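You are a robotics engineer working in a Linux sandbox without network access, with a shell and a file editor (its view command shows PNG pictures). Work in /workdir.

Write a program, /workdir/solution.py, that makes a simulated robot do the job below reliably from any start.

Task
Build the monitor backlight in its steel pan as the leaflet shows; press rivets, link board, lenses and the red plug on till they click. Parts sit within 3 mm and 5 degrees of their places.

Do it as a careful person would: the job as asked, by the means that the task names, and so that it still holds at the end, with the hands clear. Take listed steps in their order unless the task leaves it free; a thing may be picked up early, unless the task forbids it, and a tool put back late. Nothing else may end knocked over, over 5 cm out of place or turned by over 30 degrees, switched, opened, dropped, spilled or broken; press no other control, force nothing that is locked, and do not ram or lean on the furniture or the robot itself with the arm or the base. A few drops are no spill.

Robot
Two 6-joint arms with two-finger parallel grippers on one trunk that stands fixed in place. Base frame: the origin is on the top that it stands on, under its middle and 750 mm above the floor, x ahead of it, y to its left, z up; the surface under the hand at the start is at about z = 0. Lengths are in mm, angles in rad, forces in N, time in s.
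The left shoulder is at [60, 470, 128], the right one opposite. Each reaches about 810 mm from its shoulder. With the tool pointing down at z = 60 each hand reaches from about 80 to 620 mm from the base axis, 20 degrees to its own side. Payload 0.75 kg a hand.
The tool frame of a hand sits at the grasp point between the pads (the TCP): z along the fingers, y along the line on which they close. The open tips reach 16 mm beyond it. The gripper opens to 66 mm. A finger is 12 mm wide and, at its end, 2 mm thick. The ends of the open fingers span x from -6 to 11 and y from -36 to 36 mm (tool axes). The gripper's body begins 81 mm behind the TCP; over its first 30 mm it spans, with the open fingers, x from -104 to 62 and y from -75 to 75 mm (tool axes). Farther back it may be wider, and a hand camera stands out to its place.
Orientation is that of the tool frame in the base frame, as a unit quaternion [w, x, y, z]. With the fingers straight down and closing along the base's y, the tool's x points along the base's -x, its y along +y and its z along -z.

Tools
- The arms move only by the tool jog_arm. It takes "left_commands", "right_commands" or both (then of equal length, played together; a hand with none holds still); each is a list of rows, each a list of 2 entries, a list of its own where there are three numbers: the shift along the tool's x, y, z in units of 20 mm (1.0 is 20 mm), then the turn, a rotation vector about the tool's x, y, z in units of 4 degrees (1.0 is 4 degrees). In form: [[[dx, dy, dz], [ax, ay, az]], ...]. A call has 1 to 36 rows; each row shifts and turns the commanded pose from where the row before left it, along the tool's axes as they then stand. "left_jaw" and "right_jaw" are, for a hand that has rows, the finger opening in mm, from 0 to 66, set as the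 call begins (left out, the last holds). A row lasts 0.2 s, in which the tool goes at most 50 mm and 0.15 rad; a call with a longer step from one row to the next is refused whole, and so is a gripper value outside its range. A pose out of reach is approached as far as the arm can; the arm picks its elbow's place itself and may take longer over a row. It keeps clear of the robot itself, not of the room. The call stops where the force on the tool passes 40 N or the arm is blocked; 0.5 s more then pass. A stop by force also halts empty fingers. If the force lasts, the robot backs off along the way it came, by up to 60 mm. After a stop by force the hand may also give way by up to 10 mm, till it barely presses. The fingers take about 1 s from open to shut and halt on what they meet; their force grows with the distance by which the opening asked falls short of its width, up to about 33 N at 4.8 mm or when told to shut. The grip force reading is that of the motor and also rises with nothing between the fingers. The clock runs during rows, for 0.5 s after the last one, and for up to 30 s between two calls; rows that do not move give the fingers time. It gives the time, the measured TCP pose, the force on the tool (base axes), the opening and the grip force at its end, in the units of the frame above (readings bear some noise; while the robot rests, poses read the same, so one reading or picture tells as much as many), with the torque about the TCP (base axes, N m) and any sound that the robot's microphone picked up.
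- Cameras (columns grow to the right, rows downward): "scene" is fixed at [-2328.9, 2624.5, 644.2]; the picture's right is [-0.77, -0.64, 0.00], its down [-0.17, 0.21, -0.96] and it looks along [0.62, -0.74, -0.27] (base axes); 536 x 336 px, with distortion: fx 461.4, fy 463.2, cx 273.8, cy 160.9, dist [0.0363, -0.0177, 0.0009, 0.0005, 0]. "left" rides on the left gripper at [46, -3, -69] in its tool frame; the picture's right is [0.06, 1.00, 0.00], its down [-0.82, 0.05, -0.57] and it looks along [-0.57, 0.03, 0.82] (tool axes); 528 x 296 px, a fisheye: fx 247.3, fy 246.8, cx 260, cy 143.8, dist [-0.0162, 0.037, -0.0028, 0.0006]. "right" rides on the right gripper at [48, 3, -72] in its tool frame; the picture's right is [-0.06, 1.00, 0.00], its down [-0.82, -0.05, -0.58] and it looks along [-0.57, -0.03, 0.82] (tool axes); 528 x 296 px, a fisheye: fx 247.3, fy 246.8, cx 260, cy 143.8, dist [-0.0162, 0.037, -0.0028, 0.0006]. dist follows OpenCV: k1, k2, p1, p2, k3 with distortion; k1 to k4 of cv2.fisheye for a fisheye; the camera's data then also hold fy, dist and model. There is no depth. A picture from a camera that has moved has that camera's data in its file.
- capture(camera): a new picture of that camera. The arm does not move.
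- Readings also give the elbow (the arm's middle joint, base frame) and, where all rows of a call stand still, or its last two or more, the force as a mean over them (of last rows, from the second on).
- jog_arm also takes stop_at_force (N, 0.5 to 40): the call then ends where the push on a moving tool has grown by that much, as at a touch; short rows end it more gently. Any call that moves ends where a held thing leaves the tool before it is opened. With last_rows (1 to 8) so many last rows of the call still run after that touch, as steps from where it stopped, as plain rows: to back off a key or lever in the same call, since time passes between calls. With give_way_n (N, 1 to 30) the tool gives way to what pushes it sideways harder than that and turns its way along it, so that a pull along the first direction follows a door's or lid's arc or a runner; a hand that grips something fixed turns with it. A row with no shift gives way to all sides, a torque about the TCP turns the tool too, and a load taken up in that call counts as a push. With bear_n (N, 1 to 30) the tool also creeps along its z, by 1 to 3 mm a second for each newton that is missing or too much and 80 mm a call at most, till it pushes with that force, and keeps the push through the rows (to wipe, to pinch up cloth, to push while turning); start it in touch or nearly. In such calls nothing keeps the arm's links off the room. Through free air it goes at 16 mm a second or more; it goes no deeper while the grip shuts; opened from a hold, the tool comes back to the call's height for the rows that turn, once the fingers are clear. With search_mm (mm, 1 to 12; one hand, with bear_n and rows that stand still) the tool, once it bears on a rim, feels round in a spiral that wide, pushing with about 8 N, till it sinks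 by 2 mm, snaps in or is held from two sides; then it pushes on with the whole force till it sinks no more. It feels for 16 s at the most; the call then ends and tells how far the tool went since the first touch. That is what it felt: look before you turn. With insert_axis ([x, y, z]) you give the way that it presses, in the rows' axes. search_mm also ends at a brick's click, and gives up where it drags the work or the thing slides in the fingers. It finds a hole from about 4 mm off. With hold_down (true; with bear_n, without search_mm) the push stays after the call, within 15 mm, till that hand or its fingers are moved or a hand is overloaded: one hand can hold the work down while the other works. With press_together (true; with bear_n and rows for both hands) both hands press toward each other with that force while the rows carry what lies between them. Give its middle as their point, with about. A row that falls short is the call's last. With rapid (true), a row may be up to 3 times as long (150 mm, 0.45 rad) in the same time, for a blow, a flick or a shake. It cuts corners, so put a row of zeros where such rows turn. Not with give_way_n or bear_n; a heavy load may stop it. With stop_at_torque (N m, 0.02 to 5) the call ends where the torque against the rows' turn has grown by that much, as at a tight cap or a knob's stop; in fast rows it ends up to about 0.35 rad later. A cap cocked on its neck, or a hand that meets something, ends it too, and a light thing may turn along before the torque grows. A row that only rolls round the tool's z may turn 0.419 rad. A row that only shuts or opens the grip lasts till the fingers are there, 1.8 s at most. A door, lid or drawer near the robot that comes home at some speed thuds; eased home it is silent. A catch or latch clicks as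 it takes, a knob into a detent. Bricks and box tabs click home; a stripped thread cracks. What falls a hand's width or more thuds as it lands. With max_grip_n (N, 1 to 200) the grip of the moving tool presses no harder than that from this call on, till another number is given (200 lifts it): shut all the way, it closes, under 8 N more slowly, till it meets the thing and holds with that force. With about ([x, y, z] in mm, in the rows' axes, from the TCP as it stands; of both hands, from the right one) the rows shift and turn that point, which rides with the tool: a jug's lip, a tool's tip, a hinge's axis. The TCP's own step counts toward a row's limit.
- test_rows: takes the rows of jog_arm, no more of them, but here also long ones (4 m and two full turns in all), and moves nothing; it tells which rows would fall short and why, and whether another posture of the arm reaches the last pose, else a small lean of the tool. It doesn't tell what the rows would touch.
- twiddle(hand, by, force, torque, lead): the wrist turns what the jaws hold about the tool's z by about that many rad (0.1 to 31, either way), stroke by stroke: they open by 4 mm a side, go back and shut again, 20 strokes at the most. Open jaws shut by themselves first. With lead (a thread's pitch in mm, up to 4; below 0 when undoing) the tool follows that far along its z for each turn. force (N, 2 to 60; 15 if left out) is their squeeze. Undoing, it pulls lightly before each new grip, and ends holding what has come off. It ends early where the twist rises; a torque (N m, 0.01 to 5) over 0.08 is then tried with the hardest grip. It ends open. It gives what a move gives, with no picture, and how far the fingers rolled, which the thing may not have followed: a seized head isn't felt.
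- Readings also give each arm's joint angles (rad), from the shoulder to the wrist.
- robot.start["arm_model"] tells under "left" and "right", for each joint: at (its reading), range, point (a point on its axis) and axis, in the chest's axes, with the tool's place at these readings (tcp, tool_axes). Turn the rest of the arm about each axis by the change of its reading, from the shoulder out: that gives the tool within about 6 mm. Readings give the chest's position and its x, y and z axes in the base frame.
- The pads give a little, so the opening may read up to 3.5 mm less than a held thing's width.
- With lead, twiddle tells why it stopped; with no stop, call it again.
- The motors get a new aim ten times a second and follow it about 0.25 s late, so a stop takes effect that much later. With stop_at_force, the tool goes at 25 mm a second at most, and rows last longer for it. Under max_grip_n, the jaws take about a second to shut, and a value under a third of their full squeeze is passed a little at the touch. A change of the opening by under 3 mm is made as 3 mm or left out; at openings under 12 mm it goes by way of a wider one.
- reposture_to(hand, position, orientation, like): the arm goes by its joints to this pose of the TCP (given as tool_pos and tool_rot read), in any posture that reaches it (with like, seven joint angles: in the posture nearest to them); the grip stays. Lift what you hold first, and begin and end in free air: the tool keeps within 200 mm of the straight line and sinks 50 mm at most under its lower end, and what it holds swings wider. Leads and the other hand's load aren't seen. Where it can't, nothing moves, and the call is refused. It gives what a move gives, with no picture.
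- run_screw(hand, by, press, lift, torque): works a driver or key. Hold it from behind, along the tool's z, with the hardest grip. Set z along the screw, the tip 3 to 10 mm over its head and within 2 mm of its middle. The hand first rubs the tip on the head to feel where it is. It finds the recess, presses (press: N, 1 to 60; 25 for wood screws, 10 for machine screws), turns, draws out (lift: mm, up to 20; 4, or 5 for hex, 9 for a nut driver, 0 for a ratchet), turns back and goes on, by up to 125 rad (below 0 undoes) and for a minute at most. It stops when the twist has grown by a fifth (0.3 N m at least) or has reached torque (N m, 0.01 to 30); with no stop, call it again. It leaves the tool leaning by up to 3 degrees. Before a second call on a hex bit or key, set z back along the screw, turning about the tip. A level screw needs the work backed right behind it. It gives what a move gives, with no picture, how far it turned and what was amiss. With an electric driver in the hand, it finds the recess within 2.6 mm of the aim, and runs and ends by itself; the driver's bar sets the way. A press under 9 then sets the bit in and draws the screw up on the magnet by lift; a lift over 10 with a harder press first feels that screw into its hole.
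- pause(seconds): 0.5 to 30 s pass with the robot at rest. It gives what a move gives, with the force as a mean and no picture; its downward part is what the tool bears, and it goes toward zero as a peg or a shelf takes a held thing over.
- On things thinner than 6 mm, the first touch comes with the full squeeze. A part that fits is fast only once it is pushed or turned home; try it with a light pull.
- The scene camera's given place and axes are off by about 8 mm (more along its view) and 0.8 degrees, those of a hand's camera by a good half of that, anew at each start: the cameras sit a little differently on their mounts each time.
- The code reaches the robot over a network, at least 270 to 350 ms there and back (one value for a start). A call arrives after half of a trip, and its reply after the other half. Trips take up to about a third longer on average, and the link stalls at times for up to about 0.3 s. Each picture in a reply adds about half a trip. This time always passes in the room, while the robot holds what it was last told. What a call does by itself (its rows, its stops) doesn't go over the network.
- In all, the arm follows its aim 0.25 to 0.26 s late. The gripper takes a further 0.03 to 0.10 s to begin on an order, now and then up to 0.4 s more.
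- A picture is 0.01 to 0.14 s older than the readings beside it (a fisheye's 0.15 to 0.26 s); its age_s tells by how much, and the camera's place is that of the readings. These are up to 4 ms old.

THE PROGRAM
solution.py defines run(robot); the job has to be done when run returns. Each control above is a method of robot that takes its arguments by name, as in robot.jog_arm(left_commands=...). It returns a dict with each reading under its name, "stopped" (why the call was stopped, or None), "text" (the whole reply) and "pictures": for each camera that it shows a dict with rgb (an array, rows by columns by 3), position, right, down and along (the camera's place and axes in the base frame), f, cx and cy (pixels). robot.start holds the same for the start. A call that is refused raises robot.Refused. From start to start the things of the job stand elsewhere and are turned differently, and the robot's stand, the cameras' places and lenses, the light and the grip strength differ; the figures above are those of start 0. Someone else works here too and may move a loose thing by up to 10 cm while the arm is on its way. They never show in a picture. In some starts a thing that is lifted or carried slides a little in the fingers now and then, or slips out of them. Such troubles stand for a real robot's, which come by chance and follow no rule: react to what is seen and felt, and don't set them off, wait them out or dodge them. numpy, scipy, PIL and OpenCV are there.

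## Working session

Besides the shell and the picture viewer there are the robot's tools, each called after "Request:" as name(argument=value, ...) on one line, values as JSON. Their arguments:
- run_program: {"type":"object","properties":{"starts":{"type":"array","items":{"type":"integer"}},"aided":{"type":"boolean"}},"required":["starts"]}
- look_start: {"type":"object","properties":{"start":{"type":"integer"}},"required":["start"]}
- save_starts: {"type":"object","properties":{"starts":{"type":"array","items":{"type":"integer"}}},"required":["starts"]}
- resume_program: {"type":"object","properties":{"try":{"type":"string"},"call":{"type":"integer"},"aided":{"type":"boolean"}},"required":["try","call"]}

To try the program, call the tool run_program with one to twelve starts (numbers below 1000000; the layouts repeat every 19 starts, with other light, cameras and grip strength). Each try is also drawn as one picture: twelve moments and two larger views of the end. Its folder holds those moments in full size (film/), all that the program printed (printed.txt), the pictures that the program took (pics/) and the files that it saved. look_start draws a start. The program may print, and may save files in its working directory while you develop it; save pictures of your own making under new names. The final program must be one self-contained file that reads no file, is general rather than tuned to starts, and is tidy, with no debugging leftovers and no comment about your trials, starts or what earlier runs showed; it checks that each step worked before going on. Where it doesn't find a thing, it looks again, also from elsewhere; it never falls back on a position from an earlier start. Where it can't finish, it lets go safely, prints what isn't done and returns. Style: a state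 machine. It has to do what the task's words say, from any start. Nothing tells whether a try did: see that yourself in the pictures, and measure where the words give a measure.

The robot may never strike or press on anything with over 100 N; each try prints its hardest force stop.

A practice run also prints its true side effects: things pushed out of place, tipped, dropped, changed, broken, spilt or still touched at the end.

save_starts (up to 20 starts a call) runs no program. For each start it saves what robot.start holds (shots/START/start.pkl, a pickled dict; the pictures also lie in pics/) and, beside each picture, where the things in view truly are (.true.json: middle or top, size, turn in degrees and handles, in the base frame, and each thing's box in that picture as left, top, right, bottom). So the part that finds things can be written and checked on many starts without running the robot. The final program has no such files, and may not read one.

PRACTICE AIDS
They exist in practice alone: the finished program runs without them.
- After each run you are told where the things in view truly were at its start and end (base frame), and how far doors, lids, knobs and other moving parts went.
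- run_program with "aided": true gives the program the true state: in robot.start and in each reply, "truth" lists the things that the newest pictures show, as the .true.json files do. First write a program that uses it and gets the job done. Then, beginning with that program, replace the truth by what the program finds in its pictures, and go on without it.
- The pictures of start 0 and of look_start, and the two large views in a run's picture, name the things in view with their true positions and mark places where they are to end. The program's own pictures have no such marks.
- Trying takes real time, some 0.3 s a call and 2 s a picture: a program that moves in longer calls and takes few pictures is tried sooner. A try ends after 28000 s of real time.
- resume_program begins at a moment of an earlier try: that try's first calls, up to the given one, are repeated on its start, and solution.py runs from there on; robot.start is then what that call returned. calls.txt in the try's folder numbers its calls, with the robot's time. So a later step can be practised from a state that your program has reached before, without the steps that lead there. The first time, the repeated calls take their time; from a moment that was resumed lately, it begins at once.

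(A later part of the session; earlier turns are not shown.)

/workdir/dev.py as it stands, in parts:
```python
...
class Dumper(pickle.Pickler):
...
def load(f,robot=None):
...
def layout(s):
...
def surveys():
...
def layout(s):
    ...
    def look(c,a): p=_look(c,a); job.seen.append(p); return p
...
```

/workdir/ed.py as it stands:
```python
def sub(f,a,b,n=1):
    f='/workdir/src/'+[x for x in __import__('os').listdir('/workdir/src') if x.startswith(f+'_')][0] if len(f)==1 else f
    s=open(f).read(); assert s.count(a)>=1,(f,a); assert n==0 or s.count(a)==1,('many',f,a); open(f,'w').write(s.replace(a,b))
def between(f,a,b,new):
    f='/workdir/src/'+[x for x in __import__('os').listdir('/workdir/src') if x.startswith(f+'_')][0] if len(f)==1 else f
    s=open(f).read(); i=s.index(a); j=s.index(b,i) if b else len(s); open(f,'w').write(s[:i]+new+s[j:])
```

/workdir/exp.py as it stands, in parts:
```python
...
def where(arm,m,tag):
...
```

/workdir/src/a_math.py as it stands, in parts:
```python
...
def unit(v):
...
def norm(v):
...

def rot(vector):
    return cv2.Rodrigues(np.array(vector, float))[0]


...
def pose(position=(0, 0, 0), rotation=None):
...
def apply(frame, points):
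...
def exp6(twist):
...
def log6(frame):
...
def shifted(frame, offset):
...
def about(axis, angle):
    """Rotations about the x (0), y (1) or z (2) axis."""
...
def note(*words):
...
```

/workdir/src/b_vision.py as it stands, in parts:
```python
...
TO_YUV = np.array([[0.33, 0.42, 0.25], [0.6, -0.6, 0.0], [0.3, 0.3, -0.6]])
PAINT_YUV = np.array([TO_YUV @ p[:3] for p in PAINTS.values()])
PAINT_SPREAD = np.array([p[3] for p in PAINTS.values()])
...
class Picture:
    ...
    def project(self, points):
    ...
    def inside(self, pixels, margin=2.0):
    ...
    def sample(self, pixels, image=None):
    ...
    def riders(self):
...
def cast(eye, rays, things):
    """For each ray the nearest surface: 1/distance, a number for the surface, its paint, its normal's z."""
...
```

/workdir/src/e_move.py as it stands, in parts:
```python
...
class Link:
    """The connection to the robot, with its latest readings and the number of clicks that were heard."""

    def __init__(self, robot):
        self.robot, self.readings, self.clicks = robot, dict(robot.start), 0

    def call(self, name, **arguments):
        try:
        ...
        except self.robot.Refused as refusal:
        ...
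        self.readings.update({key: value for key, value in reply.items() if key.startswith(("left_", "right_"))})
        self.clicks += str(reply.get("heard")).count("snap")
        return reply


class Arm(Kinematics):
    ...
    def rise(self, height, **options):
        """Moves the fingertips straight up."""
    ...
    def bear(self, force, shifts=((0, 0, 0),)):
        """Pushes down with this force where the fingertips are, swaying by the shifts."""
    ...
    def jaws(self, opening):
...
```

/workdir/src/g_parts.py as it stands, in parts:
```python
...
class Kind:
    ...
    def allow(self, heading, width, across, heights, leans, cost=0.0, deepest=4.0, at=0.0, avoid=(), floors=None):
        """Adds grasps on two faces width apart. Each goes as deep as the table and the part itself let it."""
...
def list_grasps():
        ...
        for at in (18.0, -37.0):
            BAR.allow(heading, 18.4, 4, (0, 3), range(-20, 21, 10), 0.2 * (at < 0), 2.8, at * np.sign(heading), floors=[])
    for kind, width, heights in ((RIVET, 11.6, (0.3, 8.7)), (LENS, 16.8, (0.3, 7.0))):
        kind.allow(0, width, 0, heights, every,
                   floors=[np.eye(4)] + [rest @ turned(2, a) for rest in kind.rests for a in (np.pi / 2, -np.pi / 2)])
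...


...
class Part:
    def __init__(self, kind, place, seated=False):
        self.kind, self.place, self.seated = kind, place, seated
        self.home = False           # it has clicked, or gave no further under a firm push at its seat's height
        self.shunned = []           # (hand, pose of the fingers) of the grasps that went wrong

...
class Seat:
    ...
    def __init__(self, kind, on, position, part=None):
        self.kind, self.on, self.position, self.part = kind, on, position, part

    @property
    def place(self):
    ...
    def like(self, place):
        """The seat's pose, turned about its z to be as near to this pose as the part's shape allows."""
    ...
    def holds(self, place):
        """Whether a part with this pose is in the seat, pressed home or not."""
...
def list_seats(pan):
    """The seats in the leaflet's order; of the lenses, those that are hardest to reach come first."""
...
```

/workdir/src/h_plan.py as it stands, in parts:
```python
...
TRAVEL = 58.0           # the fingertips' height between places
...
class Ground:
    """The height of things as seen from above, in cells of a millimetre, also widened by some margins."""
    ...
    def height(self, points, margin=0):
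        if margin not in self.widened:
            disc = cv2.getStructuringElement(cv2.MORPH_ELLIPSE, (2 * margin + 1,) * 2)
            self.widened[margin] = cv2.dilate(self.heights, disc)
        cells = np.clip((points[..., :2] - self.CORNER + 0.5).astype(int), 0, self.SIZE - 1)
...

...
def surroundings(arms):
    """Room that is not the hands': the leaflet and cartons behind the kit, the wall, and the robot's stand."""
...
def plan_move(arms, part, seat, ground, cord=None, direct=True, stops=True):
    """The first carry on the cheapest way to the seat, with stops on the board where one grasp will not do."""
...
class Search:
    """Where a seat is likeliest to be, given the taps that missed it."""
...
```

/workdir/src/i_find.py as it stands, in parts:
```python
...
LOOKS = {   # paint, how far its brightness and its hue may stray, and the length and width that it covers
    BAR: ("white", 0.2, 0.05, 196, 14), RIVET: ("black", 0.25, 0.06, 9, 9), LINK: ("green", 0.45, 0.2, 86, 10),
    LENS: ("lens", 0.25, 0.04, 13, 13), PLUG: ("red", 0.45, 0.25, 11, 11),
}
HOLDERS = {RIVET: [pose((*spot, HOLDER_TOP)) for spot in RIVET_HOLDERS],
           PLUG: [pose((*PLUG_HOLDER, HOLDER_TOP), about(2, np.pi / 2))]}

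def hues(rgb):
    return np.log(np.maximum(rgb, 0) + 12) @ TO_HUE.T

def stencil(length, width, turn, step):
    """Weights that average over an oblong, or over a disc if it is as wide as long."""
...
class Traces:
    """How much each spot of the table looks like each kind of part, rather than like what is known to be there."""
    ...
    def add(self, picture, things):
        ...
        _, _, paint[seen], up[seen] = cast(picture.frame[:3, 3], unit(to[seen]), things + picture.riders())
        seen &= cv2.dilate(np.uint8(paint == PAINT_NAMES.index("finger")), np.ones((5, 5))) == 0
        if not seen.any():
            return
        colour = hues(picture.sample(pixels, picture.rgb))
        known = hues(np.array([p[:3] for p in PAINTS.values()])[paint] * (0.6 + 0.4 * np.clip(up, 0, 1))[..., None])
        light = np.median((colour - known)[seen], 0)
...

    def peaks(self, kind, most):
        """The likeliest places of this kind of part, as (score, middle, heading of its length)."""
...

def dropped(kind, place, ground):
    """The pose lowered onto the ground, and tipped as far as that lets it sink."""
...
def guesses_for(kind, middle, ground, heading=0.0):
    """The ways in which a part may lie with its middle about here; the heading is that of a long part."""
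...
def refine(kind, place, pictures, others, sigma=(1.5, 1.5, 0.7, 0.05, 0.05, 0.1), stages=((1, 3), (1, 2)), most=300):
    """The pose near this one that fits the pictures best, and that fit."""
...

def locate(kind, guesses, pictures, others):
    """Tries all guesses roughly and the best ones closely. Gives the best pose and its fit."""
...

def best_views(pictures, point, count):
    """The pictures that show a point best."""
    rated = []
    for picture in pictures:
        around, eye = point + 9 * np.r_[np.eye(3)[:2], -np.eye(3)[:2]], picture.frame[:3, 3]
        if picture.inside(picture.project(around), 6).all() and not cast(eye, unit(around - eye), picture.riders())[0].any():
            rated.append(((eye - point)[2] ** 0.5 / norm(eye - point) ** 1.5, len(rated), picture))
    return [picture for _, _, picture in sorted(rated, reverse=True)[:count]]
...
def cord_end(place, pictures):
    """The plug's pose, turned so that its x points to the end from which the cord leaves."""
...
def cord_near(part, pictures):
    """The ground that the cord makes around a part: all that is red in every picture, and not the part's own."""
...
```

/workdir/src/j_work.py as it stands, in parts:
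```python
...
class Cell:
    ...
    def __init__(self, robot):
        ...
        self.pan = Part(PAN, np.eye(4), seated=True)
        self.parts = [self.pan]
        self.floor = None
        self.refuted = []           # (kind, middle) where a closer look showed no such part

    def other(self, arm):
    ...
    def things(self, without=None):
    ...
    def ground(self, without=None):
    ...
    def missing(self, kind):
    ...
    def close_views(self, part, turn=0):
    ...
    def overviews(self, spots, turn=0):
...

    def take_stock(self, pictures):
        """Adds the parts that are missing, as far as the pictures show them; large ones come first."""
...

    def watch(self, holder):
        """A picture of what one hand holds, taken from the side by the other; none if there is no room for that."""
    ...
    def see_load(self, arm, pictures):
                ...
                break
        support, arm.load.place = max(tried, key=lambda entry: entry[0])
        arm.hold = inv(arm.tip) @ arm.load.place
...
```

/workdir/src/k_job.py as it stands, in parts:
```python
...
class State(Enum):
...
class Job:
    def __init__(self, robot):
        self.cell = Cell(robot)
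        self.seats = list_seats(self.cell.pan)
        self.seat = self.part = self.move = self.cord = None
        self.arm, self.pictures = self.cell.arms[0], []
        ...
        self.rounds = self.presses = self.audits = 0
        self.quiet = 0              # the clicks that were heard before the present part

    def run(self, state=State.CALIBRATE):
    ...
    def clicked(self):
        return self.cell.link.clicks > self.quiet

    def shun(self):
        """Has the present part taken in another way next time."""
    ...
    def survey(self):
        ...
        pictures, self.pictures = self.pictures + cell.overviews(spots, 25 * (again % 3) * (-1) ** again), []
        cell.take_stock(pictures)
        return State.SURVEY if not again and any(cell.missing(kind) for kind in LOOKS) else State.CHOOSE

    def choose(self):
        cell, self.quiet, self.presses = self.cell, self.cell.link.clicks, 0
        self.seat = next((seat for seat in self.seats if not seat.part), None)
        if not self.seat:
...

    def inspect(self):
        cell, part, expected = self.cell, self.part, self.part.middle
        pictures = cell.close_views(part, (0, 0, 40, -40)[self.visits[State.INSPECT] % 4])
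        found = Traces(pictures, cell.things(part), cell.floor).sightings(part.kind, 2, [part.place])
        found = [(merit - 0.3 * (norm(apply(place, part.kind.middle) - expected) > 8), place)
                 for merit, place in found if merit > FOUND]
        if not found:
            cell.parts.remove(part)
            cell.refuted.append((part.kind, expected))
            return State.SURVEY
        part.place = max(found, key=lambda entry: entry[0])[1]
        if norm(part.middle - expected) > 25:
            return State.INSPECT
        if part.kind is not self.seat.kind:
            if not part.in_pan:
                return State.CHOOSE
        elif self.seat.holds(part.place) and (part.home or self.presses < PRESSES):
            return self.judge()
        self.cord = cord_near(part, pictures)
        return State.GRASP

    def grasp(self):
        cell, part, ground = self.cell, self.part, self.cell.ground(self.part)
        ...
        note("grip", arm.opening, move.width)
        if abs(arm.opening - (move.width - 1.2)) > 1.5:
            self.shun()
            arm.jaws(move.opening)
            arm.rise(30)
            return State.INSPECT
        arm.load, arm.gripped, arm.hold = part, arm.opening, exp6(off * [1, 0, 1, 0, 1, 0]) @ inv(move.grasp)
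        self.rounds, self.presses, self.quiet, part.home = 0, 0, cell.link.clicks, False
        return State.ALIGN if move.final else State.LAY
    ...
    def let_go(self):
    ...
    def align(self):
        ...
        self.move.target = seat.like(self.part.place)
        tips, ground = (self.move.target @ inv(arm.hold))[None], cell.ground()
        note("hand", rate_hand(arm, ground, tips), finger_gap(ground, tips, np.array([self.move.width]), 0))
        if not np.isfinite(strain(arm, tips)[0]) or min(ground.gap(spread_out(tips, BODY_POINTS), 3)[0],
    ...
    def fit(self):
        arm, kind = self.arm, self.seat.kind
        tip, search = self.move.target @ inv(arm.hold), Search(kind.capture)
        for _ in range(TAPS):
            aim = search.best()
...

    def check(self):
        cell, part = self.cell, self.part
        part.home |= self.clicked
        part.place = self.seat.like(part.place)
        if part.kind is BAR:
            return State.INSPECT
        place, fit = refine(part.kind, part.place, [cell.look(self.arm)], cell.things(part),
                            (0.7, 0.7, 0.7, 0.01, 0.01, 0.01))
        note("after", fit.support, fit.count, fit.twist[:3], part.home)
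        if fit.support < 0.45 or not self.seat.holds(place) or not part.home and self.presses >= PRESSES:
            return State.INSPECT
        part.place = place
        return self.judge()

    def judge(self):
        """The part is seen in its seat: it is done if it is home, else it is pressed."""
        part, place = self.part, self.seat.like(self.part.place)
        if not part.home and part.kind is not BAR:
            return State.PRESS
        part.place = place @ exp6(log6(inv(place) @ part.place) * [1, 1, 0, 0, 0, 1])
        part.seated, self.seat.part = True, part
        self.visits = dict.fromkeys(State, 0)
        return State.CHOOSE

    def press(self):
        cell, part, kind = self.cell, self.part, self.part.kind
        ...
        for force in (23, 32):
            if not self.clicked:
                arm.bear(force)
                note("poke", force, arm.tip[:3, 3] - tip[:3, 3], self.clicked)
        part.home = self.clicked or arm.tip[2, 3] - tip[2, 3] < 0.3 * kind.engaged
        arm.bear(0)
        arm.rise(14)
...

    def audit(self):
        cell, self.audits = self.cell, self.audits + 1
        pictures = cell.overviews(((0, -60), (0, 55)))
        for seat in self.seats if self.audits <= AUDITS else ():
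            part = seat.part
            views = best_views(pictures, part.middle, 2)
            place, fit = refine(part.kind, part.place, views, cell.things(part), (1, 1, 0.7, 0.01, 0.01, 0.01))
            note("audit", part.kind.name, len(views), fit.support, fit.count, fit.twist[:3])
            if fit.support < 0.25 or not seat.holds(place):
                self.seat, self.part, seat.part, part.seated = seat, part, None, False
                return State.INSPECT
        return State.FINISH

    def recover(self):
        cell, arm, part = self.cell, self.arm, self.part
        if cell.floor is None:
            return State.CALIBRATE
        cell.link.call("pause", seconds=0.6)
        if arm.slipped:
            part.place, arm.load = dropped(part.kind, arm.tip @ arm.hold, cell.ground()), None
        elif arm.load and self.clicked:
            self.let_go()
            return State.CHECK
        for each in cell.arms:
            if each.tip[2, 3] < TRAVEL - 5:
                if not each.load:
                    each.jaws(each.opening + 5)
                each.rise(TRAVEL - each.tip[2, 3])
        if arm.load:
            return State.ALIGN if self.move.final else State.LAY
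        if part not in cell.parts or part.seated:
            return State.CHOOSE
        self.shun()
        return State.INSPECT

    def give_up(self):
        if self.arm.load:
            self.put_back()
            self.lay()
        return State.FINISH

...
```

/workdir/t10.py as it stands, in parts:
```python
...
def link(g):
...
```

View /workdir/v/a.png

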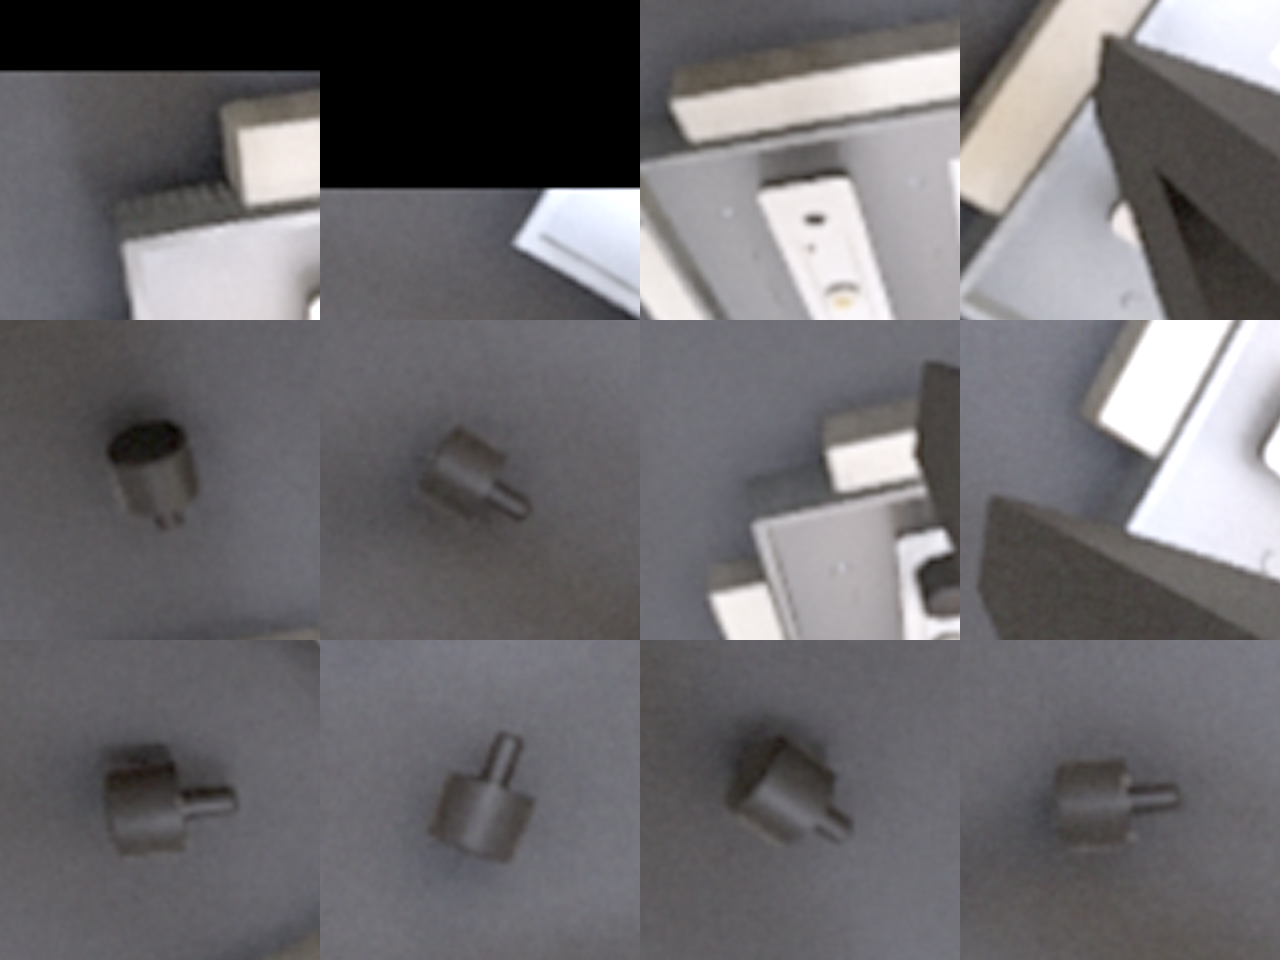

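```bash
cd /workdir; cat t22.py
cat > p1.py <<'E'
from ed import *
sub('h','''        if margin not in self.widened:
            disc = cv2.getStructuringElement(cv2.MORPH_ELLIPSE, (2 * margin + 1,) * 2)
            self.widened[margin] = cv2.dilate(self.heights, disc)''','''        if margin not in self.widened:
            disc = cv2.getStructuringElement(cv2.MORPH_ELLIPSE, (2 * abs(margin) + 1,) * 2)
            self.widened[margin] = (cv2.dilate if margin > 0 else cv2.erode)(self.heights, disc)''')
sub('i','''        seen &= cv2.dilate(np.uint8(paint == PAINT_NAMES.index("finger")), np.ones((5, 5))) == 0
''','''        seen &= cv2.dilate(np.uint8(paint == PAINT_NAMES.index("finger")), np.ones((5, 5))) == 0
        seen &= (paint != PAINT_NAMES.index("steel")) | (up > 0.5)          # the pan's walls are mirrors
''')
between('i','    def peaks(self','def dropped(','''    def peaks(self, kind, most, around):
        """The likeliest places of this kind of part, as (score, middle, heading of its length)."""
        length, width = LOOKS[kind][3:]
        turns = np.arange(36) * np.pi / 36 if length > width else [0.0]
        share = self.votes[kind] / (self.weight + 0.1)
        scores = np.array([cv2.filter2D(share, -1, stencil(length, width, turn, self.STEP)) for turn in turns])
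        if kind is RIVET:                       # unlike a shadow, it has nothing as dark around it
            wide, narrow = (cv2.filter2D(share, -1, stencil(size, size, 0, self.STEP)) for size in (34, 20))
            scores -= 3.06 * wide - 1.06 * narrow
        best, found = scores.max(0), []
        if around is not None:
            best = best * (np.linalg.norm((self.points - around)[..., :2], axis=-1) < NEARBY)
        for _ in range(most):
            cell = np.unravel_index(best.argmax(), best.shape)
            turn, to = turns[scores[(slice(None), *cell)].argmax()], self.points - self.points[cell]
            top = (best > 0.93 * best[cell]) & (np.linalg.norm(to, axis=-1) < 6)
            found.append((best[cell], self.points[top].mean(0) if top.any() else self.points[cell], turn))
            along, across, _ = np.moveaxis(np.abs(to @ about(2, turn)), -1, 0)
            best = np.where((along < length + 2) & (across < width + 2 + 0.1 * length), 0, best)
        return found

    def sightings(self, kind, most, sockets, last=None):
        """Poses that such a part may have, as (merit, pose).

        It may lie loose or stand in one of the sockets. With its last known pose, only what is near that counts.
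        """
        around = None if last is None else apply(last, kind.middle)
        leads = [(score, middle, guesses_for(kind, middle, self.ground, heading))
                 for score, middle, heading in self.peaks(kind, most, around) if score > 0.3]
        expected = [place for place in sockets if last is None or norm(apply(place, kind.middle) - around) < NEARBY]
        for place in expected + ([] if last is None else [last]):
            middle = apply(place, kind.middle)
            near = [guesses for _, spot, guesses in leads if norm((spot - middle)[:2]) < 10]
            if near:
                near[0].append(place)
            else:
                leads.append((0.0, middle, [place]))
        found = []
        for score, middle, guesses in leads:
            views = best_views(self.pictures, middle, 3)
            for end in apply(guesses[0], [(0, -90, 3), (0, 90, 3)]) if kind is BAR else ():
                views += [view for view in best_views(self.pictures, end, 1) if view not in views]
            if views:
                fitness, place = self.locate(kind, guesses, views, expected)
                found.append((max(score, 0.45) + fitness, cord_end(place, views) if kind is PLUG else place))
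                note("seen", kind.name, apply(place, kind.middle), score, fitness, place[:3, 2])
        return found

    def locate(self, kind, guesses, views, sockets):
        """Tries all guesses roughly and the best ones closely. Gives how well the best pose fits, and that pose."""
        def rated(guess, **options):
            place, fit = refine(kind, guess, views, self.things, **options)
            points = apply(place, kind.points)
            amiss = max(self.ground.gap(points, 2), -self.ground.gap(points, -2))       # it hovers or is sunk
            if any(norm(place[:3, 3] - s[:3, 3]) < 2 + kind.engaged and place[2, 2] > 0.9 for s in sockets):
                amiss = 0
            clash = clashes(kind, place, views, self.things)
            if not options: DBG.append((kind.name, apply(place, kind.middle), place[:3, 2], fit.support, amiss, clash))
            return fit.support - min(0.08 * max(amiss - 1, 0), 0.4) - clash, place
        rough = [rated(guess, sigma=(3, 3, 1, 0.1, 0.1, 0.25), stages=((2, 5), (1, 3)), most=120) for guess in guesses]
        return max((rated(place) for _, place in sorted(rough, key=first, reverse=True)[:5]), key=first)


DBG = []


def clashes(kind, place, pictures, others):
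    """The share of a part's surface for which the pictures show quite another colour."""
    inner = apply(place, np.vstack([s.centre + share * (s.points - s.centre) for s in kind.solids for share in (0.4, 0.7)]))
    wrong = [False]
    for picture in pictures:
        eye, pixels = picture.frame[:3, 3], picture.project(inner)
        _, label, paint, _ = cast(eye, unit(inner - eye), [(kind.solids, place)] + others + picture.riders())
        unlike = np.abs(hues(picture.sample(pixels[None], picture.rgb)[0]) - hues(PAINT_RGB[paint]) + (0.1, 0, 0))
        wrong += list((unlike > (1.0, 0.45, 0.6)).any(1)[picture.inside(pixels) & (label // 100000 == 1)])
    return np.mean(wrong)


''')
between('i','def locate(kind, guesses, pictures, others):','def best_views','')
sub('i','hues(np.array([p[:3] for p in PAINTS.values()])[paint] *','hues(PAINT_RGB[paint] *')
sub('i','def hues(rgb)','NEARBY = 24.0           # how far from its last known place a close look finds a part\n\n\ndef hues(rgb)')
sub('i',''')]}


NEARBY''',''')]}
NEARBY''')
sub('b','PAINT_YUV = np.array([TO_YUV @ p[:3] for p in PAINTS.values()])','PAINT_RGB = np.array([p[:3] for p in PAINTS.values()], float)\nPAINT_YUV = PAINT_RGB @ TO_YUV.T')
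sub('a','def rot(vector)','def first(entry):\n    return entry[0]\n\n\ndef rot(vector)')
between('j','    def take_stock','    def watch','''    def sockets(self, kind):
        """Where such a part may stand upright: in a holder, or in a seat that is not known to be taken."""
        return HOLDERS.get(kind, []) + [seat.place for seat in self.seats
                                        if seat.kind is kind and seat.tried and seat.on.part and not seat.part]

    def credit(self, kind, sightings):
        """The sightings that are to be believed, the best first; those in places that proved empty count less."""
        rated = [(merit - 0.3 * sum(k is kind and norm(spot - apply(place, kind.middle)) < 9 for k, spot in self.refuted),
                  place) for merit, place in sightings]
        return [place for merit, place in sorted(rated, key=first, reverse=True) if merit > FOUND]

    def take_stock(self, pictures):
        """Adds the parts that are missing, as far as the pictures show them; large ones come first."""
        for kinds in ((BAR, LINK, PLUG), (LENS, RIVET)):
            kinds = [kind for kind in kinds if self.missing(kind)]
            traces = Traces(pictures, self.things(), self.floor) if kinds else None
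            for kind in kinds:
                for place in self.credit(kind, traces.sightings(kind, self.missing(kind) + 2, self.sockets(kind))):
                    part = Part(kind, place)
                    if self.missing(kind) and all(norm(p.middle - part.middle) > 10 for p in self.parts if not p.seated):
                        self.parts.append(part)

    def find_again(self, part, pictures):
        """Corrects the part's place by close pictures. Gives whether they show it near where it was."""
        traces = Traces(pictures, self.things(part), self.floor)
        found = self.credit(part.kind, traces.sightings(part.kind, 2, self.sockets(part.kind), part.place))
        if found:
            part.place = found[0]
        return bool(found)

    def forget(self, part):
        self.parts.remove(part)
        self.refuted.append((part.kind, part.middle))

''')
sub('j','''        self.parts = [self.pan]
''','''        self.parts, self.seats = [self.pan], list_seats(self.pan)
''')
sub('g','''        self.kind, self.on, self.position, self.part = kind, on, position, part
''','''        self.kind, self.on, self.position, self.part = kind, on, position, part
        self.tried = False          # a part has been brought here
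''')
sub('g','self.home = False           # it has clicked, or gave no further under a firm push at its seat\'s height','self.home = False           # it has clicked')
E
python3 p1.py; grep -n "first" src/*.py | cut -c1-140
```

```text
from dev import *
import i_find,io,contextlib
for S,f in surveys()[int(sys.argv[1])::2]:
    c=load(f); t0=time.time(); c.parts=c.parts[:1]; c.pan.seated=True; c.refuted=[]
    c.floor=Ground([(KIT,np.eye(4))]+surroundings(c.arms))
    pics=c.pictures[10:] if len(sys.argv)>2 else c.pictures
    with contextlib.redirect_stdout(open(f'/tmp/stock{S%19}.txt','w')): c.take_stock(pics)
    tr=layout(S); out=[]
    for p in c.parts[1:]:
        if p.kind is BAR: e=min(norm(p.middle-(0,y,19)) for y in REST_YS)+100*(p.place[0,1]>-.99); tilt=0
        else: e,t=min(((norm(p.middle-m),t) for k,m,t in tr if k is p.kind),key=lambda e:e[0]); tilt=abs(np.arccos(np.clip(p.place[2,2],-1,1))/DEG-t.get('tilt',91 if p.kind is RIVET else 0))
        if e>1.8 or tilt>12: out.append(f'{p.kind.name}({p.middle[0]:.0f},{p.middle[1]:.0f}) e{e:.1f} t{tilt:.0f}')
    print(S%19,len(c.parts)-1,round(time.time()-t0),*out,flush=True); c.pictures=[]
    if len(sys.argv)<3: save(c,f'/tmp/stock{S%19}.pkl')
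src/a_math.py:26:def first(entry):
src/a_math.py:95:    """Poses on the straight way from one pose to another, without the first."""
src/b_vision.py:27:        _, first, plane_of = np.unique(key, axis=0, return_index=True, return_inverse=True)
src/b_vision.py:28:        self.planes, plane_of = hull.equations[first], plane_of.ravel()
src/b_vision.py:36:                           shape=(len(first),) * 2)
src/b_vision.py:228:        rows, first = np.arange(count)[:, None], member.argmax(1)
src/b_vision.py:229:        paint, side = paint[rows, first], np.clip(1 - up[rows, first], 0, 1) * (paint[rows, first] > 0)
src/d_arm.py:29:        first = about(2, s * q[0])
src/d_arm.py:30:        second = first @ about(1, q[1])
src/d_arm.py:36:        axes = np.array([s * EZ, first[:, 1], first[:, 1], s * third[:, 0], fourth[:, 1], s * fifth[:, 0]])
src/e_move.py:91:        for first in range(0, len(rows), 36):
src/e_move.py:92:            self.command("jog_arm", **{f"{self.side}_commands": rows[first:first + 36]}, **options)
src/e_move.py:93:            self.aim = reached[first:first + 36][-1]
src/f_cell.py:86:    """Calibrates an arm from its first pictures. Gives how many of them agree."""
src/g_parts.py:165:    """The seats in the leaflet's order; of the lenses, those that are hardest to reach come first."""
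src/h_plan.py:144:    """The first carry on the cheapest way to the seat, with stops on the board where one grasp will not do."""
src/h_plan.py:148:    first = np.array([start.costs for start in starts]) + kind.costs
src/h_plan.py:150:        for row, arm, start in zip(first, arms, starts):
src/h_plan.py:153:    total = first + last + (0 if direct else np.inf)
src/h_plan.py:165:        total = first + costs + (onward + far)[:, None, None] + REGRASP
src/i_find.py:131:        return max((rated(place) for _, place in sorted(rough, key=first, reverse=True)[:5]), key=first)
src/j_work.py:4:# The first pictures: the left TCP's x, y, z, heading and lean in the base frame; the right one mirrors it.
src/j_work.py:99:        first, last = (arm.joints_for(t) for t in ends)
src/j_work.py:100:        count = 1 + int(max(np.abs(last - first).max() / 0.12, norm(tip[:3, 3] - start[:3, 3]) / 30))
src/j_work.py:101:        tips = np.array([arm.tip_at(q) for q in np.linspace(first, last, count + 1)])
src/j_work.py:149:        """The sightings that are to be believed, the best first; those in places that proved empty count less."""
src/j_work.py:152:        return [place for merit, place in sorted(rated, key=first, reverse=True) if merit > FOUND]
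src/j_work.py:155:        """Adds the parts that are missing, as far as the pictures show them; large ones come first."""
```

```bash
cd /workdir; cat > p2.py <<'E'
from ed import *
sub('a','def first(entry):','def merit_of(entry):')
sub('i','key=first','key=merit_of',0); sub('j','key=first','key=merit_of',0)
sub('j','key=lambda entry: entry[0])','key=merit_of)')
sub('e','''    """The connection to the robot, with its latest readings and the number of clicks that were heard."""''','''    """The connection to the robot, with its latest readings and whether a part was heard to click home."""''')
sub('e','self.robot, self.readings, self.clicks = robot, dict(robot.start), 0','self.robot, self.readings, self.clicked = robot, dict(robot.start), False')
sub('e','''        self.clicks += str(reply.get("heard")).count("snap")
''','''        went_in, came_out = (str(reply.get("heard")).rfind(sound) for sound in ("snap", "pop"))
        if went_in != came_out:
            self.clicked = went_in > came_out
''')
sub('j','''        rated = [(merit - 0.3 * sum(k is kind and norm(spot - apply(place, kind.middle)) < 9 for k, spot in self.refuted),
                  place) for merit, place in sightings]
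''','''        rated = []
        for merit, place in sightings:
            doubts = sum(k is kind and norm(spot - apply(place, kind.middle)) < 9 for k, spot in self.refuted)
            rated.append((merit - 0.25 * min(doubts, 2), place))
''')
sub('j','''    def forget(self, part):
        self.parts.remove(part)
        self.refuted.append((part.kind, part.middle))
''','''    def doubt(self, part):
        self.refuted.append((part.kind, part.middle))
''')
sub('j','# (kind, middle) where a closer look showed no such part','# (kind, middle) where a closer look or the fingers found no such part')
sub('g','''            BAR.allow(heading, 18.4, 4, (0, 3), range(-20, 21, 10), 0.2 * (at < 0), 2.8, at * np.sign(heading), floors=[])
''','''            BAR.allow(heading, 18.4, 4, (0, 3), range(-20, 21, 10), 0.2 * (at < 0), 2.8, at * np.sign(heading), floors=[])
            BAR.allow(heading, 18.4, 4, (0, 3), [0], 1.5, 0.9, at * np.sign(heading), floors=[])
''')
sub('k','''        self.seats = list_seats(self.cell.pan)
''','''        self.seats = self.cell.seats
''')
sub('k','''        self.quiet = 0              # the clicks that were heard before the present part
''','')
sub('k','self.cell.link.clicks > self.quiet','self.cell.link.clicked')
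sub('k','''        cell, self.quiet, self.presses = self.cell, self.cell.link.clicks, 0
''','''        cell, self.presses = self.cell, 0
''')
sub('k','''        cell.take_stock(pictures)
''','''        if again > 2:
            cell.refuted = []
        cell.take_stock(pictures)
''')
between('k','    def inspect(self):','    def grasp(self):','''    def inspect(self):
        cell, part, expected = self.cell, self.part, self.part.middle
        pictures = cell.close_views(part, (0, 0, 40, -40)[self.visits[State.INSPECT] % 4])
        if not cell.find_again(part, pictures):
            cell.doubt(part)
            cell.parts.remove(part)
            self.pictures = pictures
            return State.SURVEY
        if norm(part.middle - expected) > 15:
            return State.INSPECT
        if part.kind is not self.seat.kind:
            if not part.in_pan:
                return State.CHOOSE
        elif self.seat.holds(part.place):
            if part.home or part.kind is BAR:
                return self.accept()
            if self.presses < PRESSES:
                return State.PRESS
        self.cord = cord_near(part, pictures)
        return State.GRASP

''')
sub('k','''        if abs(arm.opening - (move.width - 1.2)) > 1.5:
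            self.shun()
''','''        if abs(arm.opening - (move.width - 1.2)) > 1.5:
            self.shun()
            if arm.opening < 3:
                cell.doubt(part)
''')
sub('k','self.rounds, self.presses, self.quiet, part.home = 0, 0, cell.link.clicks, False','self.rounds, self.presses, cell.link.clicked, part.home = 0, 0, False, False')
sub('k','''        tips, ground = (self.move.target @ inv(arm.hold))[None], cell.ground()
''','''        tips, ground = shifted(self.move.target @ inv(arm.hold), 0.8 * seat.kind.engaged * EZ)[None], cell.ground()
''')
sub('k','''        tip, search = self.move.target @ inv(arm.hold), Search(kind.capture)
''','''        tip, search, self.seat.tried = self.move.target @ inv(arm.hold), Search(kind.capture), True
''')
between('k','    def check(self):','    def press(self):','''    def check(self):
        cell, part = self.cell, self.part
        part.place, part.home = self.seat.like(part.place), self.clicked
        if part.home:
            return self.accept()
        if part.kind is BAR or self.presses >= PRESSES:
            return State.INSPECT
        place, fit = refine(part.kind, part.place, [cell.look(self.arm)], cell.things(part),
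                            (0.7, 0.7, 0.7, 0.01, 0.01, 0.01))
        note("after", fit.support, fit.count, fit.twist[:3], part.home)
        if fit.support < 0.55 or not self.seat.holds(place):
            return State.INSPECT
        part.place = place
        return State.PRESS

    def accept(self):
        """The part is home in its seat."""
        part, place = self.part, self.seat.like(self.part.place)
        part.place = place @ exp6(log6(inv(place) @ part.place) * [1, 1, 0, 0, 0, 1])
        part.seated, self.seat.part, self.cell.link.clicked = True, part, False
        self.visits = dict.fromkeys(State, 0)
        return State.CHOOSE

''')
sub('k','''            if not self.clicked:
                arm.bear(force)
                note("poke"''','''            if not self.clicked and arm.tip[2, 3] > tip[2, 3] - 2.5:
                arm.bear(force)
                note("poke"''')
sub('k','''        part.home = self.clicked or arm.tip[2, 3] - tip[2, 3] < 0.3 * kind.engaged
''','')
between('k','    def audit(self):','    def give_up(self):','''    def audit(self):
        cell, self.audits = self.cell, self.audits + 1
        pictures = cell.overviews(((0, -60), (0, 55)))
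        for seat in self.seats if self.audits <= AUDITS else ():
            part = seat.part
            if any(other.on is seat for other in self.seats):
                continue
            if not best_views(pictures, part.middle, 1):
                pictures += cell.close_views(part)
            place, fit = refine(part.kind, part.place, best_views(pictures, part.middle, 2), cell.things(part),
                                (1, 1, 0.7, 0.01, 0.01, 0.01))
            note("audit", part.kind.name, fit.support, fit.count, fit.twist[:3])
            if fit.support < 0.25 or not seat.holds(place):
                self.seat, self.part, seat.part, part.seated = seat, part, None, False
                return State.INSPECT
        return State.FINISH

    def recover(self):
        cell, arm, part = self.cell, self.arm, self.part
        if cell.floor is None:
            return State.CALIBRATE
        cell.link.call("pause", seconds=0.6)
        if arm.load and self.clicked:
            self.let_go()
        elif arm.slipped:
            part.place, arm.load = dropped(part.kind, arm.tip @ arm.hold, cell.ground()), None
        for each in cell.arms:
            if each.tip[2, 3] < TRAVEL - 5:
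                if not each.load:
                    each.jaws(each.opening + 5)
                each.rise(TRAVEL - each.tip[2, 3])
        if arm.load:
            return State.ALIGN if self.move.final else State.LAY
        if part not in cell.parts or part.seated:
            return State.CHOOSE
        if self.clicked and part.kind is self.seat.kind:
            return State.CHECK
        self.shun()
        return State.INSPECT

''')
E
python3 p2.py
cat > t22.py <<'E'
from dev import *
import i_find,io,contextlib
rows=[]
for S,f in surveys()[int(sys.argv[1])::2]:
    c=load(f); t0=time.time(); c.parts=c.parts[:1]; c.pan.seated=True; c.refuted=[]; c.seats=list_seats(c.pan)
    c.floor=Ground([(KIT,np.eye(4))]+surroundings(c.arms))
    pics=c.pictures[10:] if len(sys.argv)>2 else c.pictures
    with contextlib.redirect_stdout(open(f'/tmp/stock{S%19}.txt','w')): c.take_stock(pics)
    tr=layout(S); out=[]
    for p in c.parts[1:]:
        if p.kind is BAR: e=min(norm(p.middle-(0,y,19)) for y in REST_YS)+100*(p.place[0,1]>-.99); tilt=0
        else: e,t=min(((norm(p.middle-m),t) for k,m,t in tr if k is p.kind),key=lambda e:e[0]); tilt=abs(np.arccos(np.clip(p.place[2,2],-1,1))/DEG-t.get('tilt',91 if p.kind is RIVET else 0))
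        if e>1.8 or tilt>12: out.append(f'{p.kind.name}({p.middle[0]:.0f},{p.middle[1]:.0f}) e{e:.1f} t{tilt:.0f}')
    print(S%19,len(c.parts)-1,round(time.time()-t0),*out,flush=True); c.pictures=[]
    for name,m,ax,sup,amiss,clash in i_find.DBG:
        ts=[np.array([0,y,19.]) for y in REST_YS] if 'bar' in name else [mm for k,mm,t in tr if k.name==name]
        rows.append((S%19,name,min(norm(m-t) for t in ts),sup,amiss,clash))
    i_find.DBG.clear()
pickle.dump(rows,open(f'/tmp/rows{sys.argv[1]}.pkl','wb'))
E
export OMP_NUM_THREADS=1 OPENBLAS_NUM_THREADS=1; (python3 t22.py 0 > /tmp/o0 2>&1 & python3 t22.py 1 > /tmp/o1 2>&1; wait); cat /tmp/o0 /tmp/o1 | sort -n
```

```text
0 12 16 lens(101,-325) e2.4 t50 lens(168,-310) e4.3 t38 lens(17,-326) e0.8 t104 rivet(56,-138) e6.9 t4
1 12 16 lens(31,-331) e5.0 t80
2 12 16
3 12 15 lens(152,-331) e2.7 t178 rivet(-41,-379) e2.3 t3
4 12 15 lens(123,-314) e1.7 t174 lens(49,-314) e2.4 t170
5 12 14 lens(109,-69) e0.8 t179 lens(41,-310) e2.1 t175 lens(167,-231) e3.9 t36 lens(114,-326) e3.1 t52 rivet(58,232) e391.6 t13
6 12 16 lens(7,-312) e2.1 t3 lens(105,-314) e1.7 t176 lens(171,-323) e3.6 t89
7 12 15 lens(94,-297) e1.6 t173 lens(24,-327) e1.5 t55 rivet(144,-143) e3.9 t1
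8 12 16 lens(126,-330) e3.7 t145 lens(165,-299) e1.7 t54
9 12 15 lens(65,-318) e1.6 t169
10 12 16 lens(104,-32) e5.0 t88 lens(36,-331) e4.4 t89
11 12 15 lens(125,-178) e0.7 t176 lens(14,-267) e4.7 t103 lens(63,-206) e2.1 t174 lens(171,-321) e4.5 t86
12 12 15
13 12 16
14 12 15 rivet(-48,-224) e2.5 t3
15 12 17 lens(167,-325) e3.5 t94 lens(162,-265) e4.8 t136
16 12 17 lens(36,-325) e1.5 t47
17 12 16 lens(105,-134) e1.2 t170 lens(152,-283) e3.4 t100 lens(34,-325) e1.7 t67
18 12 15 lens(105,-326) e3.7 t26 lens(151,-312) e0.3 t175
```

```bash
cd /workdir; grep rivet /tmp/stock5.txt; python3 - <<'E'
import pickle,numpy as np
np.set_printoptions(suppress=True,precision=2,linewidth=200)
R=pickle.load(open('/tmp/rows0.pkl','rb'))+pickle.load(open('/tmp/rows1.pkl','rb'))
for n in ('rivet','lens','plug','link board','light bar'):
    for lab,f in (('true',lambda e:e<1.5),('false',lambda e:e>9)):
        A=np.array([r[3:] for r in R if r[1]==n and f(r[2])])
        if len(A): print(n,lab,len(A),'sup',np.percentile(A[:,0],[5,50,95]),'amiss',np.percentile(A[:,1],[5,50,95]),'clash',np.percentile(A[:,2],[5,50,95,100]))
E
python3 lay.py | grep "^ *5 " | cut -c1-400
```

```text
    seen rivet [  12.27 -157.38   12.53] 0.66 0.65 [ 0.17  0.98 -0.05]
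    seen rivet [ -51.66 -210.19   11.58] 0.63 0.42 [ 0.58 -0.81  0.02]
    seen rivet [ 58.03 231.84  21.39] 0.52 0.54 [0.02 0.98 0.2 ]
    seen rivet [ 37.94 230.68  20.75] 0.47 0.46 [-0.07  0.92  0.38]
    seen rivet [ -18.26 -245.69   15.79] 0.0 -0.61 [-0.03  0.06  1.  ]
    seen rivet [ -18.45 -196.58   16.27] 0.0 -0.49 [ 0.   -0.06  1.  ]
rivet true 62 sup [0.57 0.77 0.91] amiss [0.   0.27 1.16] clash [0.   0.   0.19 0.31]
rivet false 232 sup [0.22 0.39 0.57] amiss [-2.85  0.    1.71] clash [0.   0.05 0.87 0.93]
lens true 138 sup [0.41 0.7  0.91] amiss [-0.05  1.09  3.4 ] clash [0.   0.   0.   0.02]
lens false 185 sup [0.31 0.44 0.59] amiss [-0.27  0.48  1.63] clash [0.   0.   0.13 0.24]
plug true 80 sup [0.71 0.87 0.94] amiss [-0.2   0.47  1.11] clash [0.01 0.08 0.23 0.23]
plug false 175 sup [0.19 0.32 0.52] amiss [-0.69  0.58  2.54] clash [0.39 0.72 0.99 0.99]
link board true 29 sup [0.39 0.84 0.95] amiss [-0.5   0.53  5.28] clash [0.04 0.21 0.54 0.65]
link board false 130 sup [0.09 0.17 0.29] amiss [0.06 1.49 4.73] clash [0.31 0.61 0.91 0.96]
light bar true 105 sup [0.52 0.66 0.85] amiss [0.03 0.55 1.87] clash [0.03 0.16 0.3  0.58]
light bar false 83 sup [0.42 0.58 0.69] amiss [0.11 0.69 2.15] clash [0.3  0.37 0.47 0.51]
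5 [278, -5] L (132,-177)(166,-231,z9)t42(41,-310)(109,-69)(117,-325,z9)t39(150,-283) 
```

```bash
cd /workdir; python3 - <<'E'
from ed import *
sub('i','''            clash = clashes(kind, place, views, self.things)
            if not options: DBG.append((kind.name, apply(place, kind.middle), place[:3, 2], fit.support, amiss, clash))
            return fit.support - min(0.08 * max(amiss - 1, 0), 0.4) - clash, place
''','''            return fit.support - min(0.08 * max(amiss - 1, 0), 0.4) - clashes(kind, place, views, self.things), place
''')
sub('i','DBG = []\n\n\n','')
s=open('t22.py').read(); i=s.index('    for name,m,ax'); open('t22.py','w').write(s[:i])
E
cat > build.py <<'E'
"""src/*.py -> final.py (copy it to solution.py for unaided tries)"""
import ast,glob,re
out=open('/workdir/src/head.txt').read()
for f in sorted(glob.glob('/workdir/src/[a-z]_*.py')):
    text=open(f).read(); lines=text.split('\n'); drop=set()
    for n in ast.walk(ast.parse(text)):
        if (isinstance(n,ast.Expr) and isinstance(n.value,ast.Call) and getattr(n.value.func,'id','')=='note'
            or isinstance(n,ast.FunctionDef) and n.name=='note' or isinstance(n,ast.ImportFrom) and n.names[0].name=='*'):
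            drop|=set(range(n.lineno-1,n.end_lineno))
    out+='\n'.join(l for i,l in enumerate(lines) if i not in drop).strip('\n')+'\n\n\n'
out=out.rstrip('\n')+'\n'
open('/workdir/final.py','w').write(out); compile(out,'final','exec')
print(len(out.split('\n')),'lines; long:',[i+1 for i,l in enumerate(out.split('\n')) if len(l)>120])
E
cat > src/head.txt <<'E'
"""Builds the monitor backlight in its pan: two light bars, two rivets, the link board, six lenses, the red plug.

The hand cameras find the kit and the parts by fitting their shapes to the edges in the pictures; the same fits
calibrate the arms. A state machine (class Job, at the end) then takes one seat after the other: it looks at a part,
grasps it, measures it over its seat, feels it in, and pushes till it clicks. Lengths are in mm, forces in N.
"""
E
python3 build.py; cat solution.py
cat > t31.py <<'E'
from dev import *
import resource
job=load('runs/028_start42/ck442_INSPECT.pkl')[0]
print(resource.getrusage(0).ru_maxrss/1024)
c=load(surveys()[0][1]); c.parts=c.parts[:1]; c.pan.seated=True; c.refuted=[]; c.seats=list_seats(c.pan); c.floor=job.cell.floor
import contextlib
with contextlib.redirect_stdout(io.StringIO()): c.take_stock(c.pictures)
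print(resource.getrusage(0).ru_maxrss/1024)
p=[p for p in c.parts if p.kind is RIVET][0]
plan_move(c.arms,p,pose((34,-88,18)),c.ground(p),direct=False)
print(resource.getrusage(0).ru_maxrss/1024)
E
python3 t31.py; free -m; df -h /workdir | tail -1; du -sh runs/028_start42
```

```text
2020 lines; long: [924, 982, 1376, 1426, 1627, 1652, 1684, 1829, 1893]
import os,sys; os.environ['OPENBLAS_NUM_THREADS']='1'; sys.path.insert(0,'/workdir')
from dev import *
def run(robot):
    harness(robot)
101.1328125
264.51171875
264.51171875
               total        used        free      shared  buff/cache   available
Mem:            3984         342        3302          13         564        3642
Swap:              0           0           0
/dev/vda        252G  3.5G   78G   5% /
227M	runs/028_start42
```

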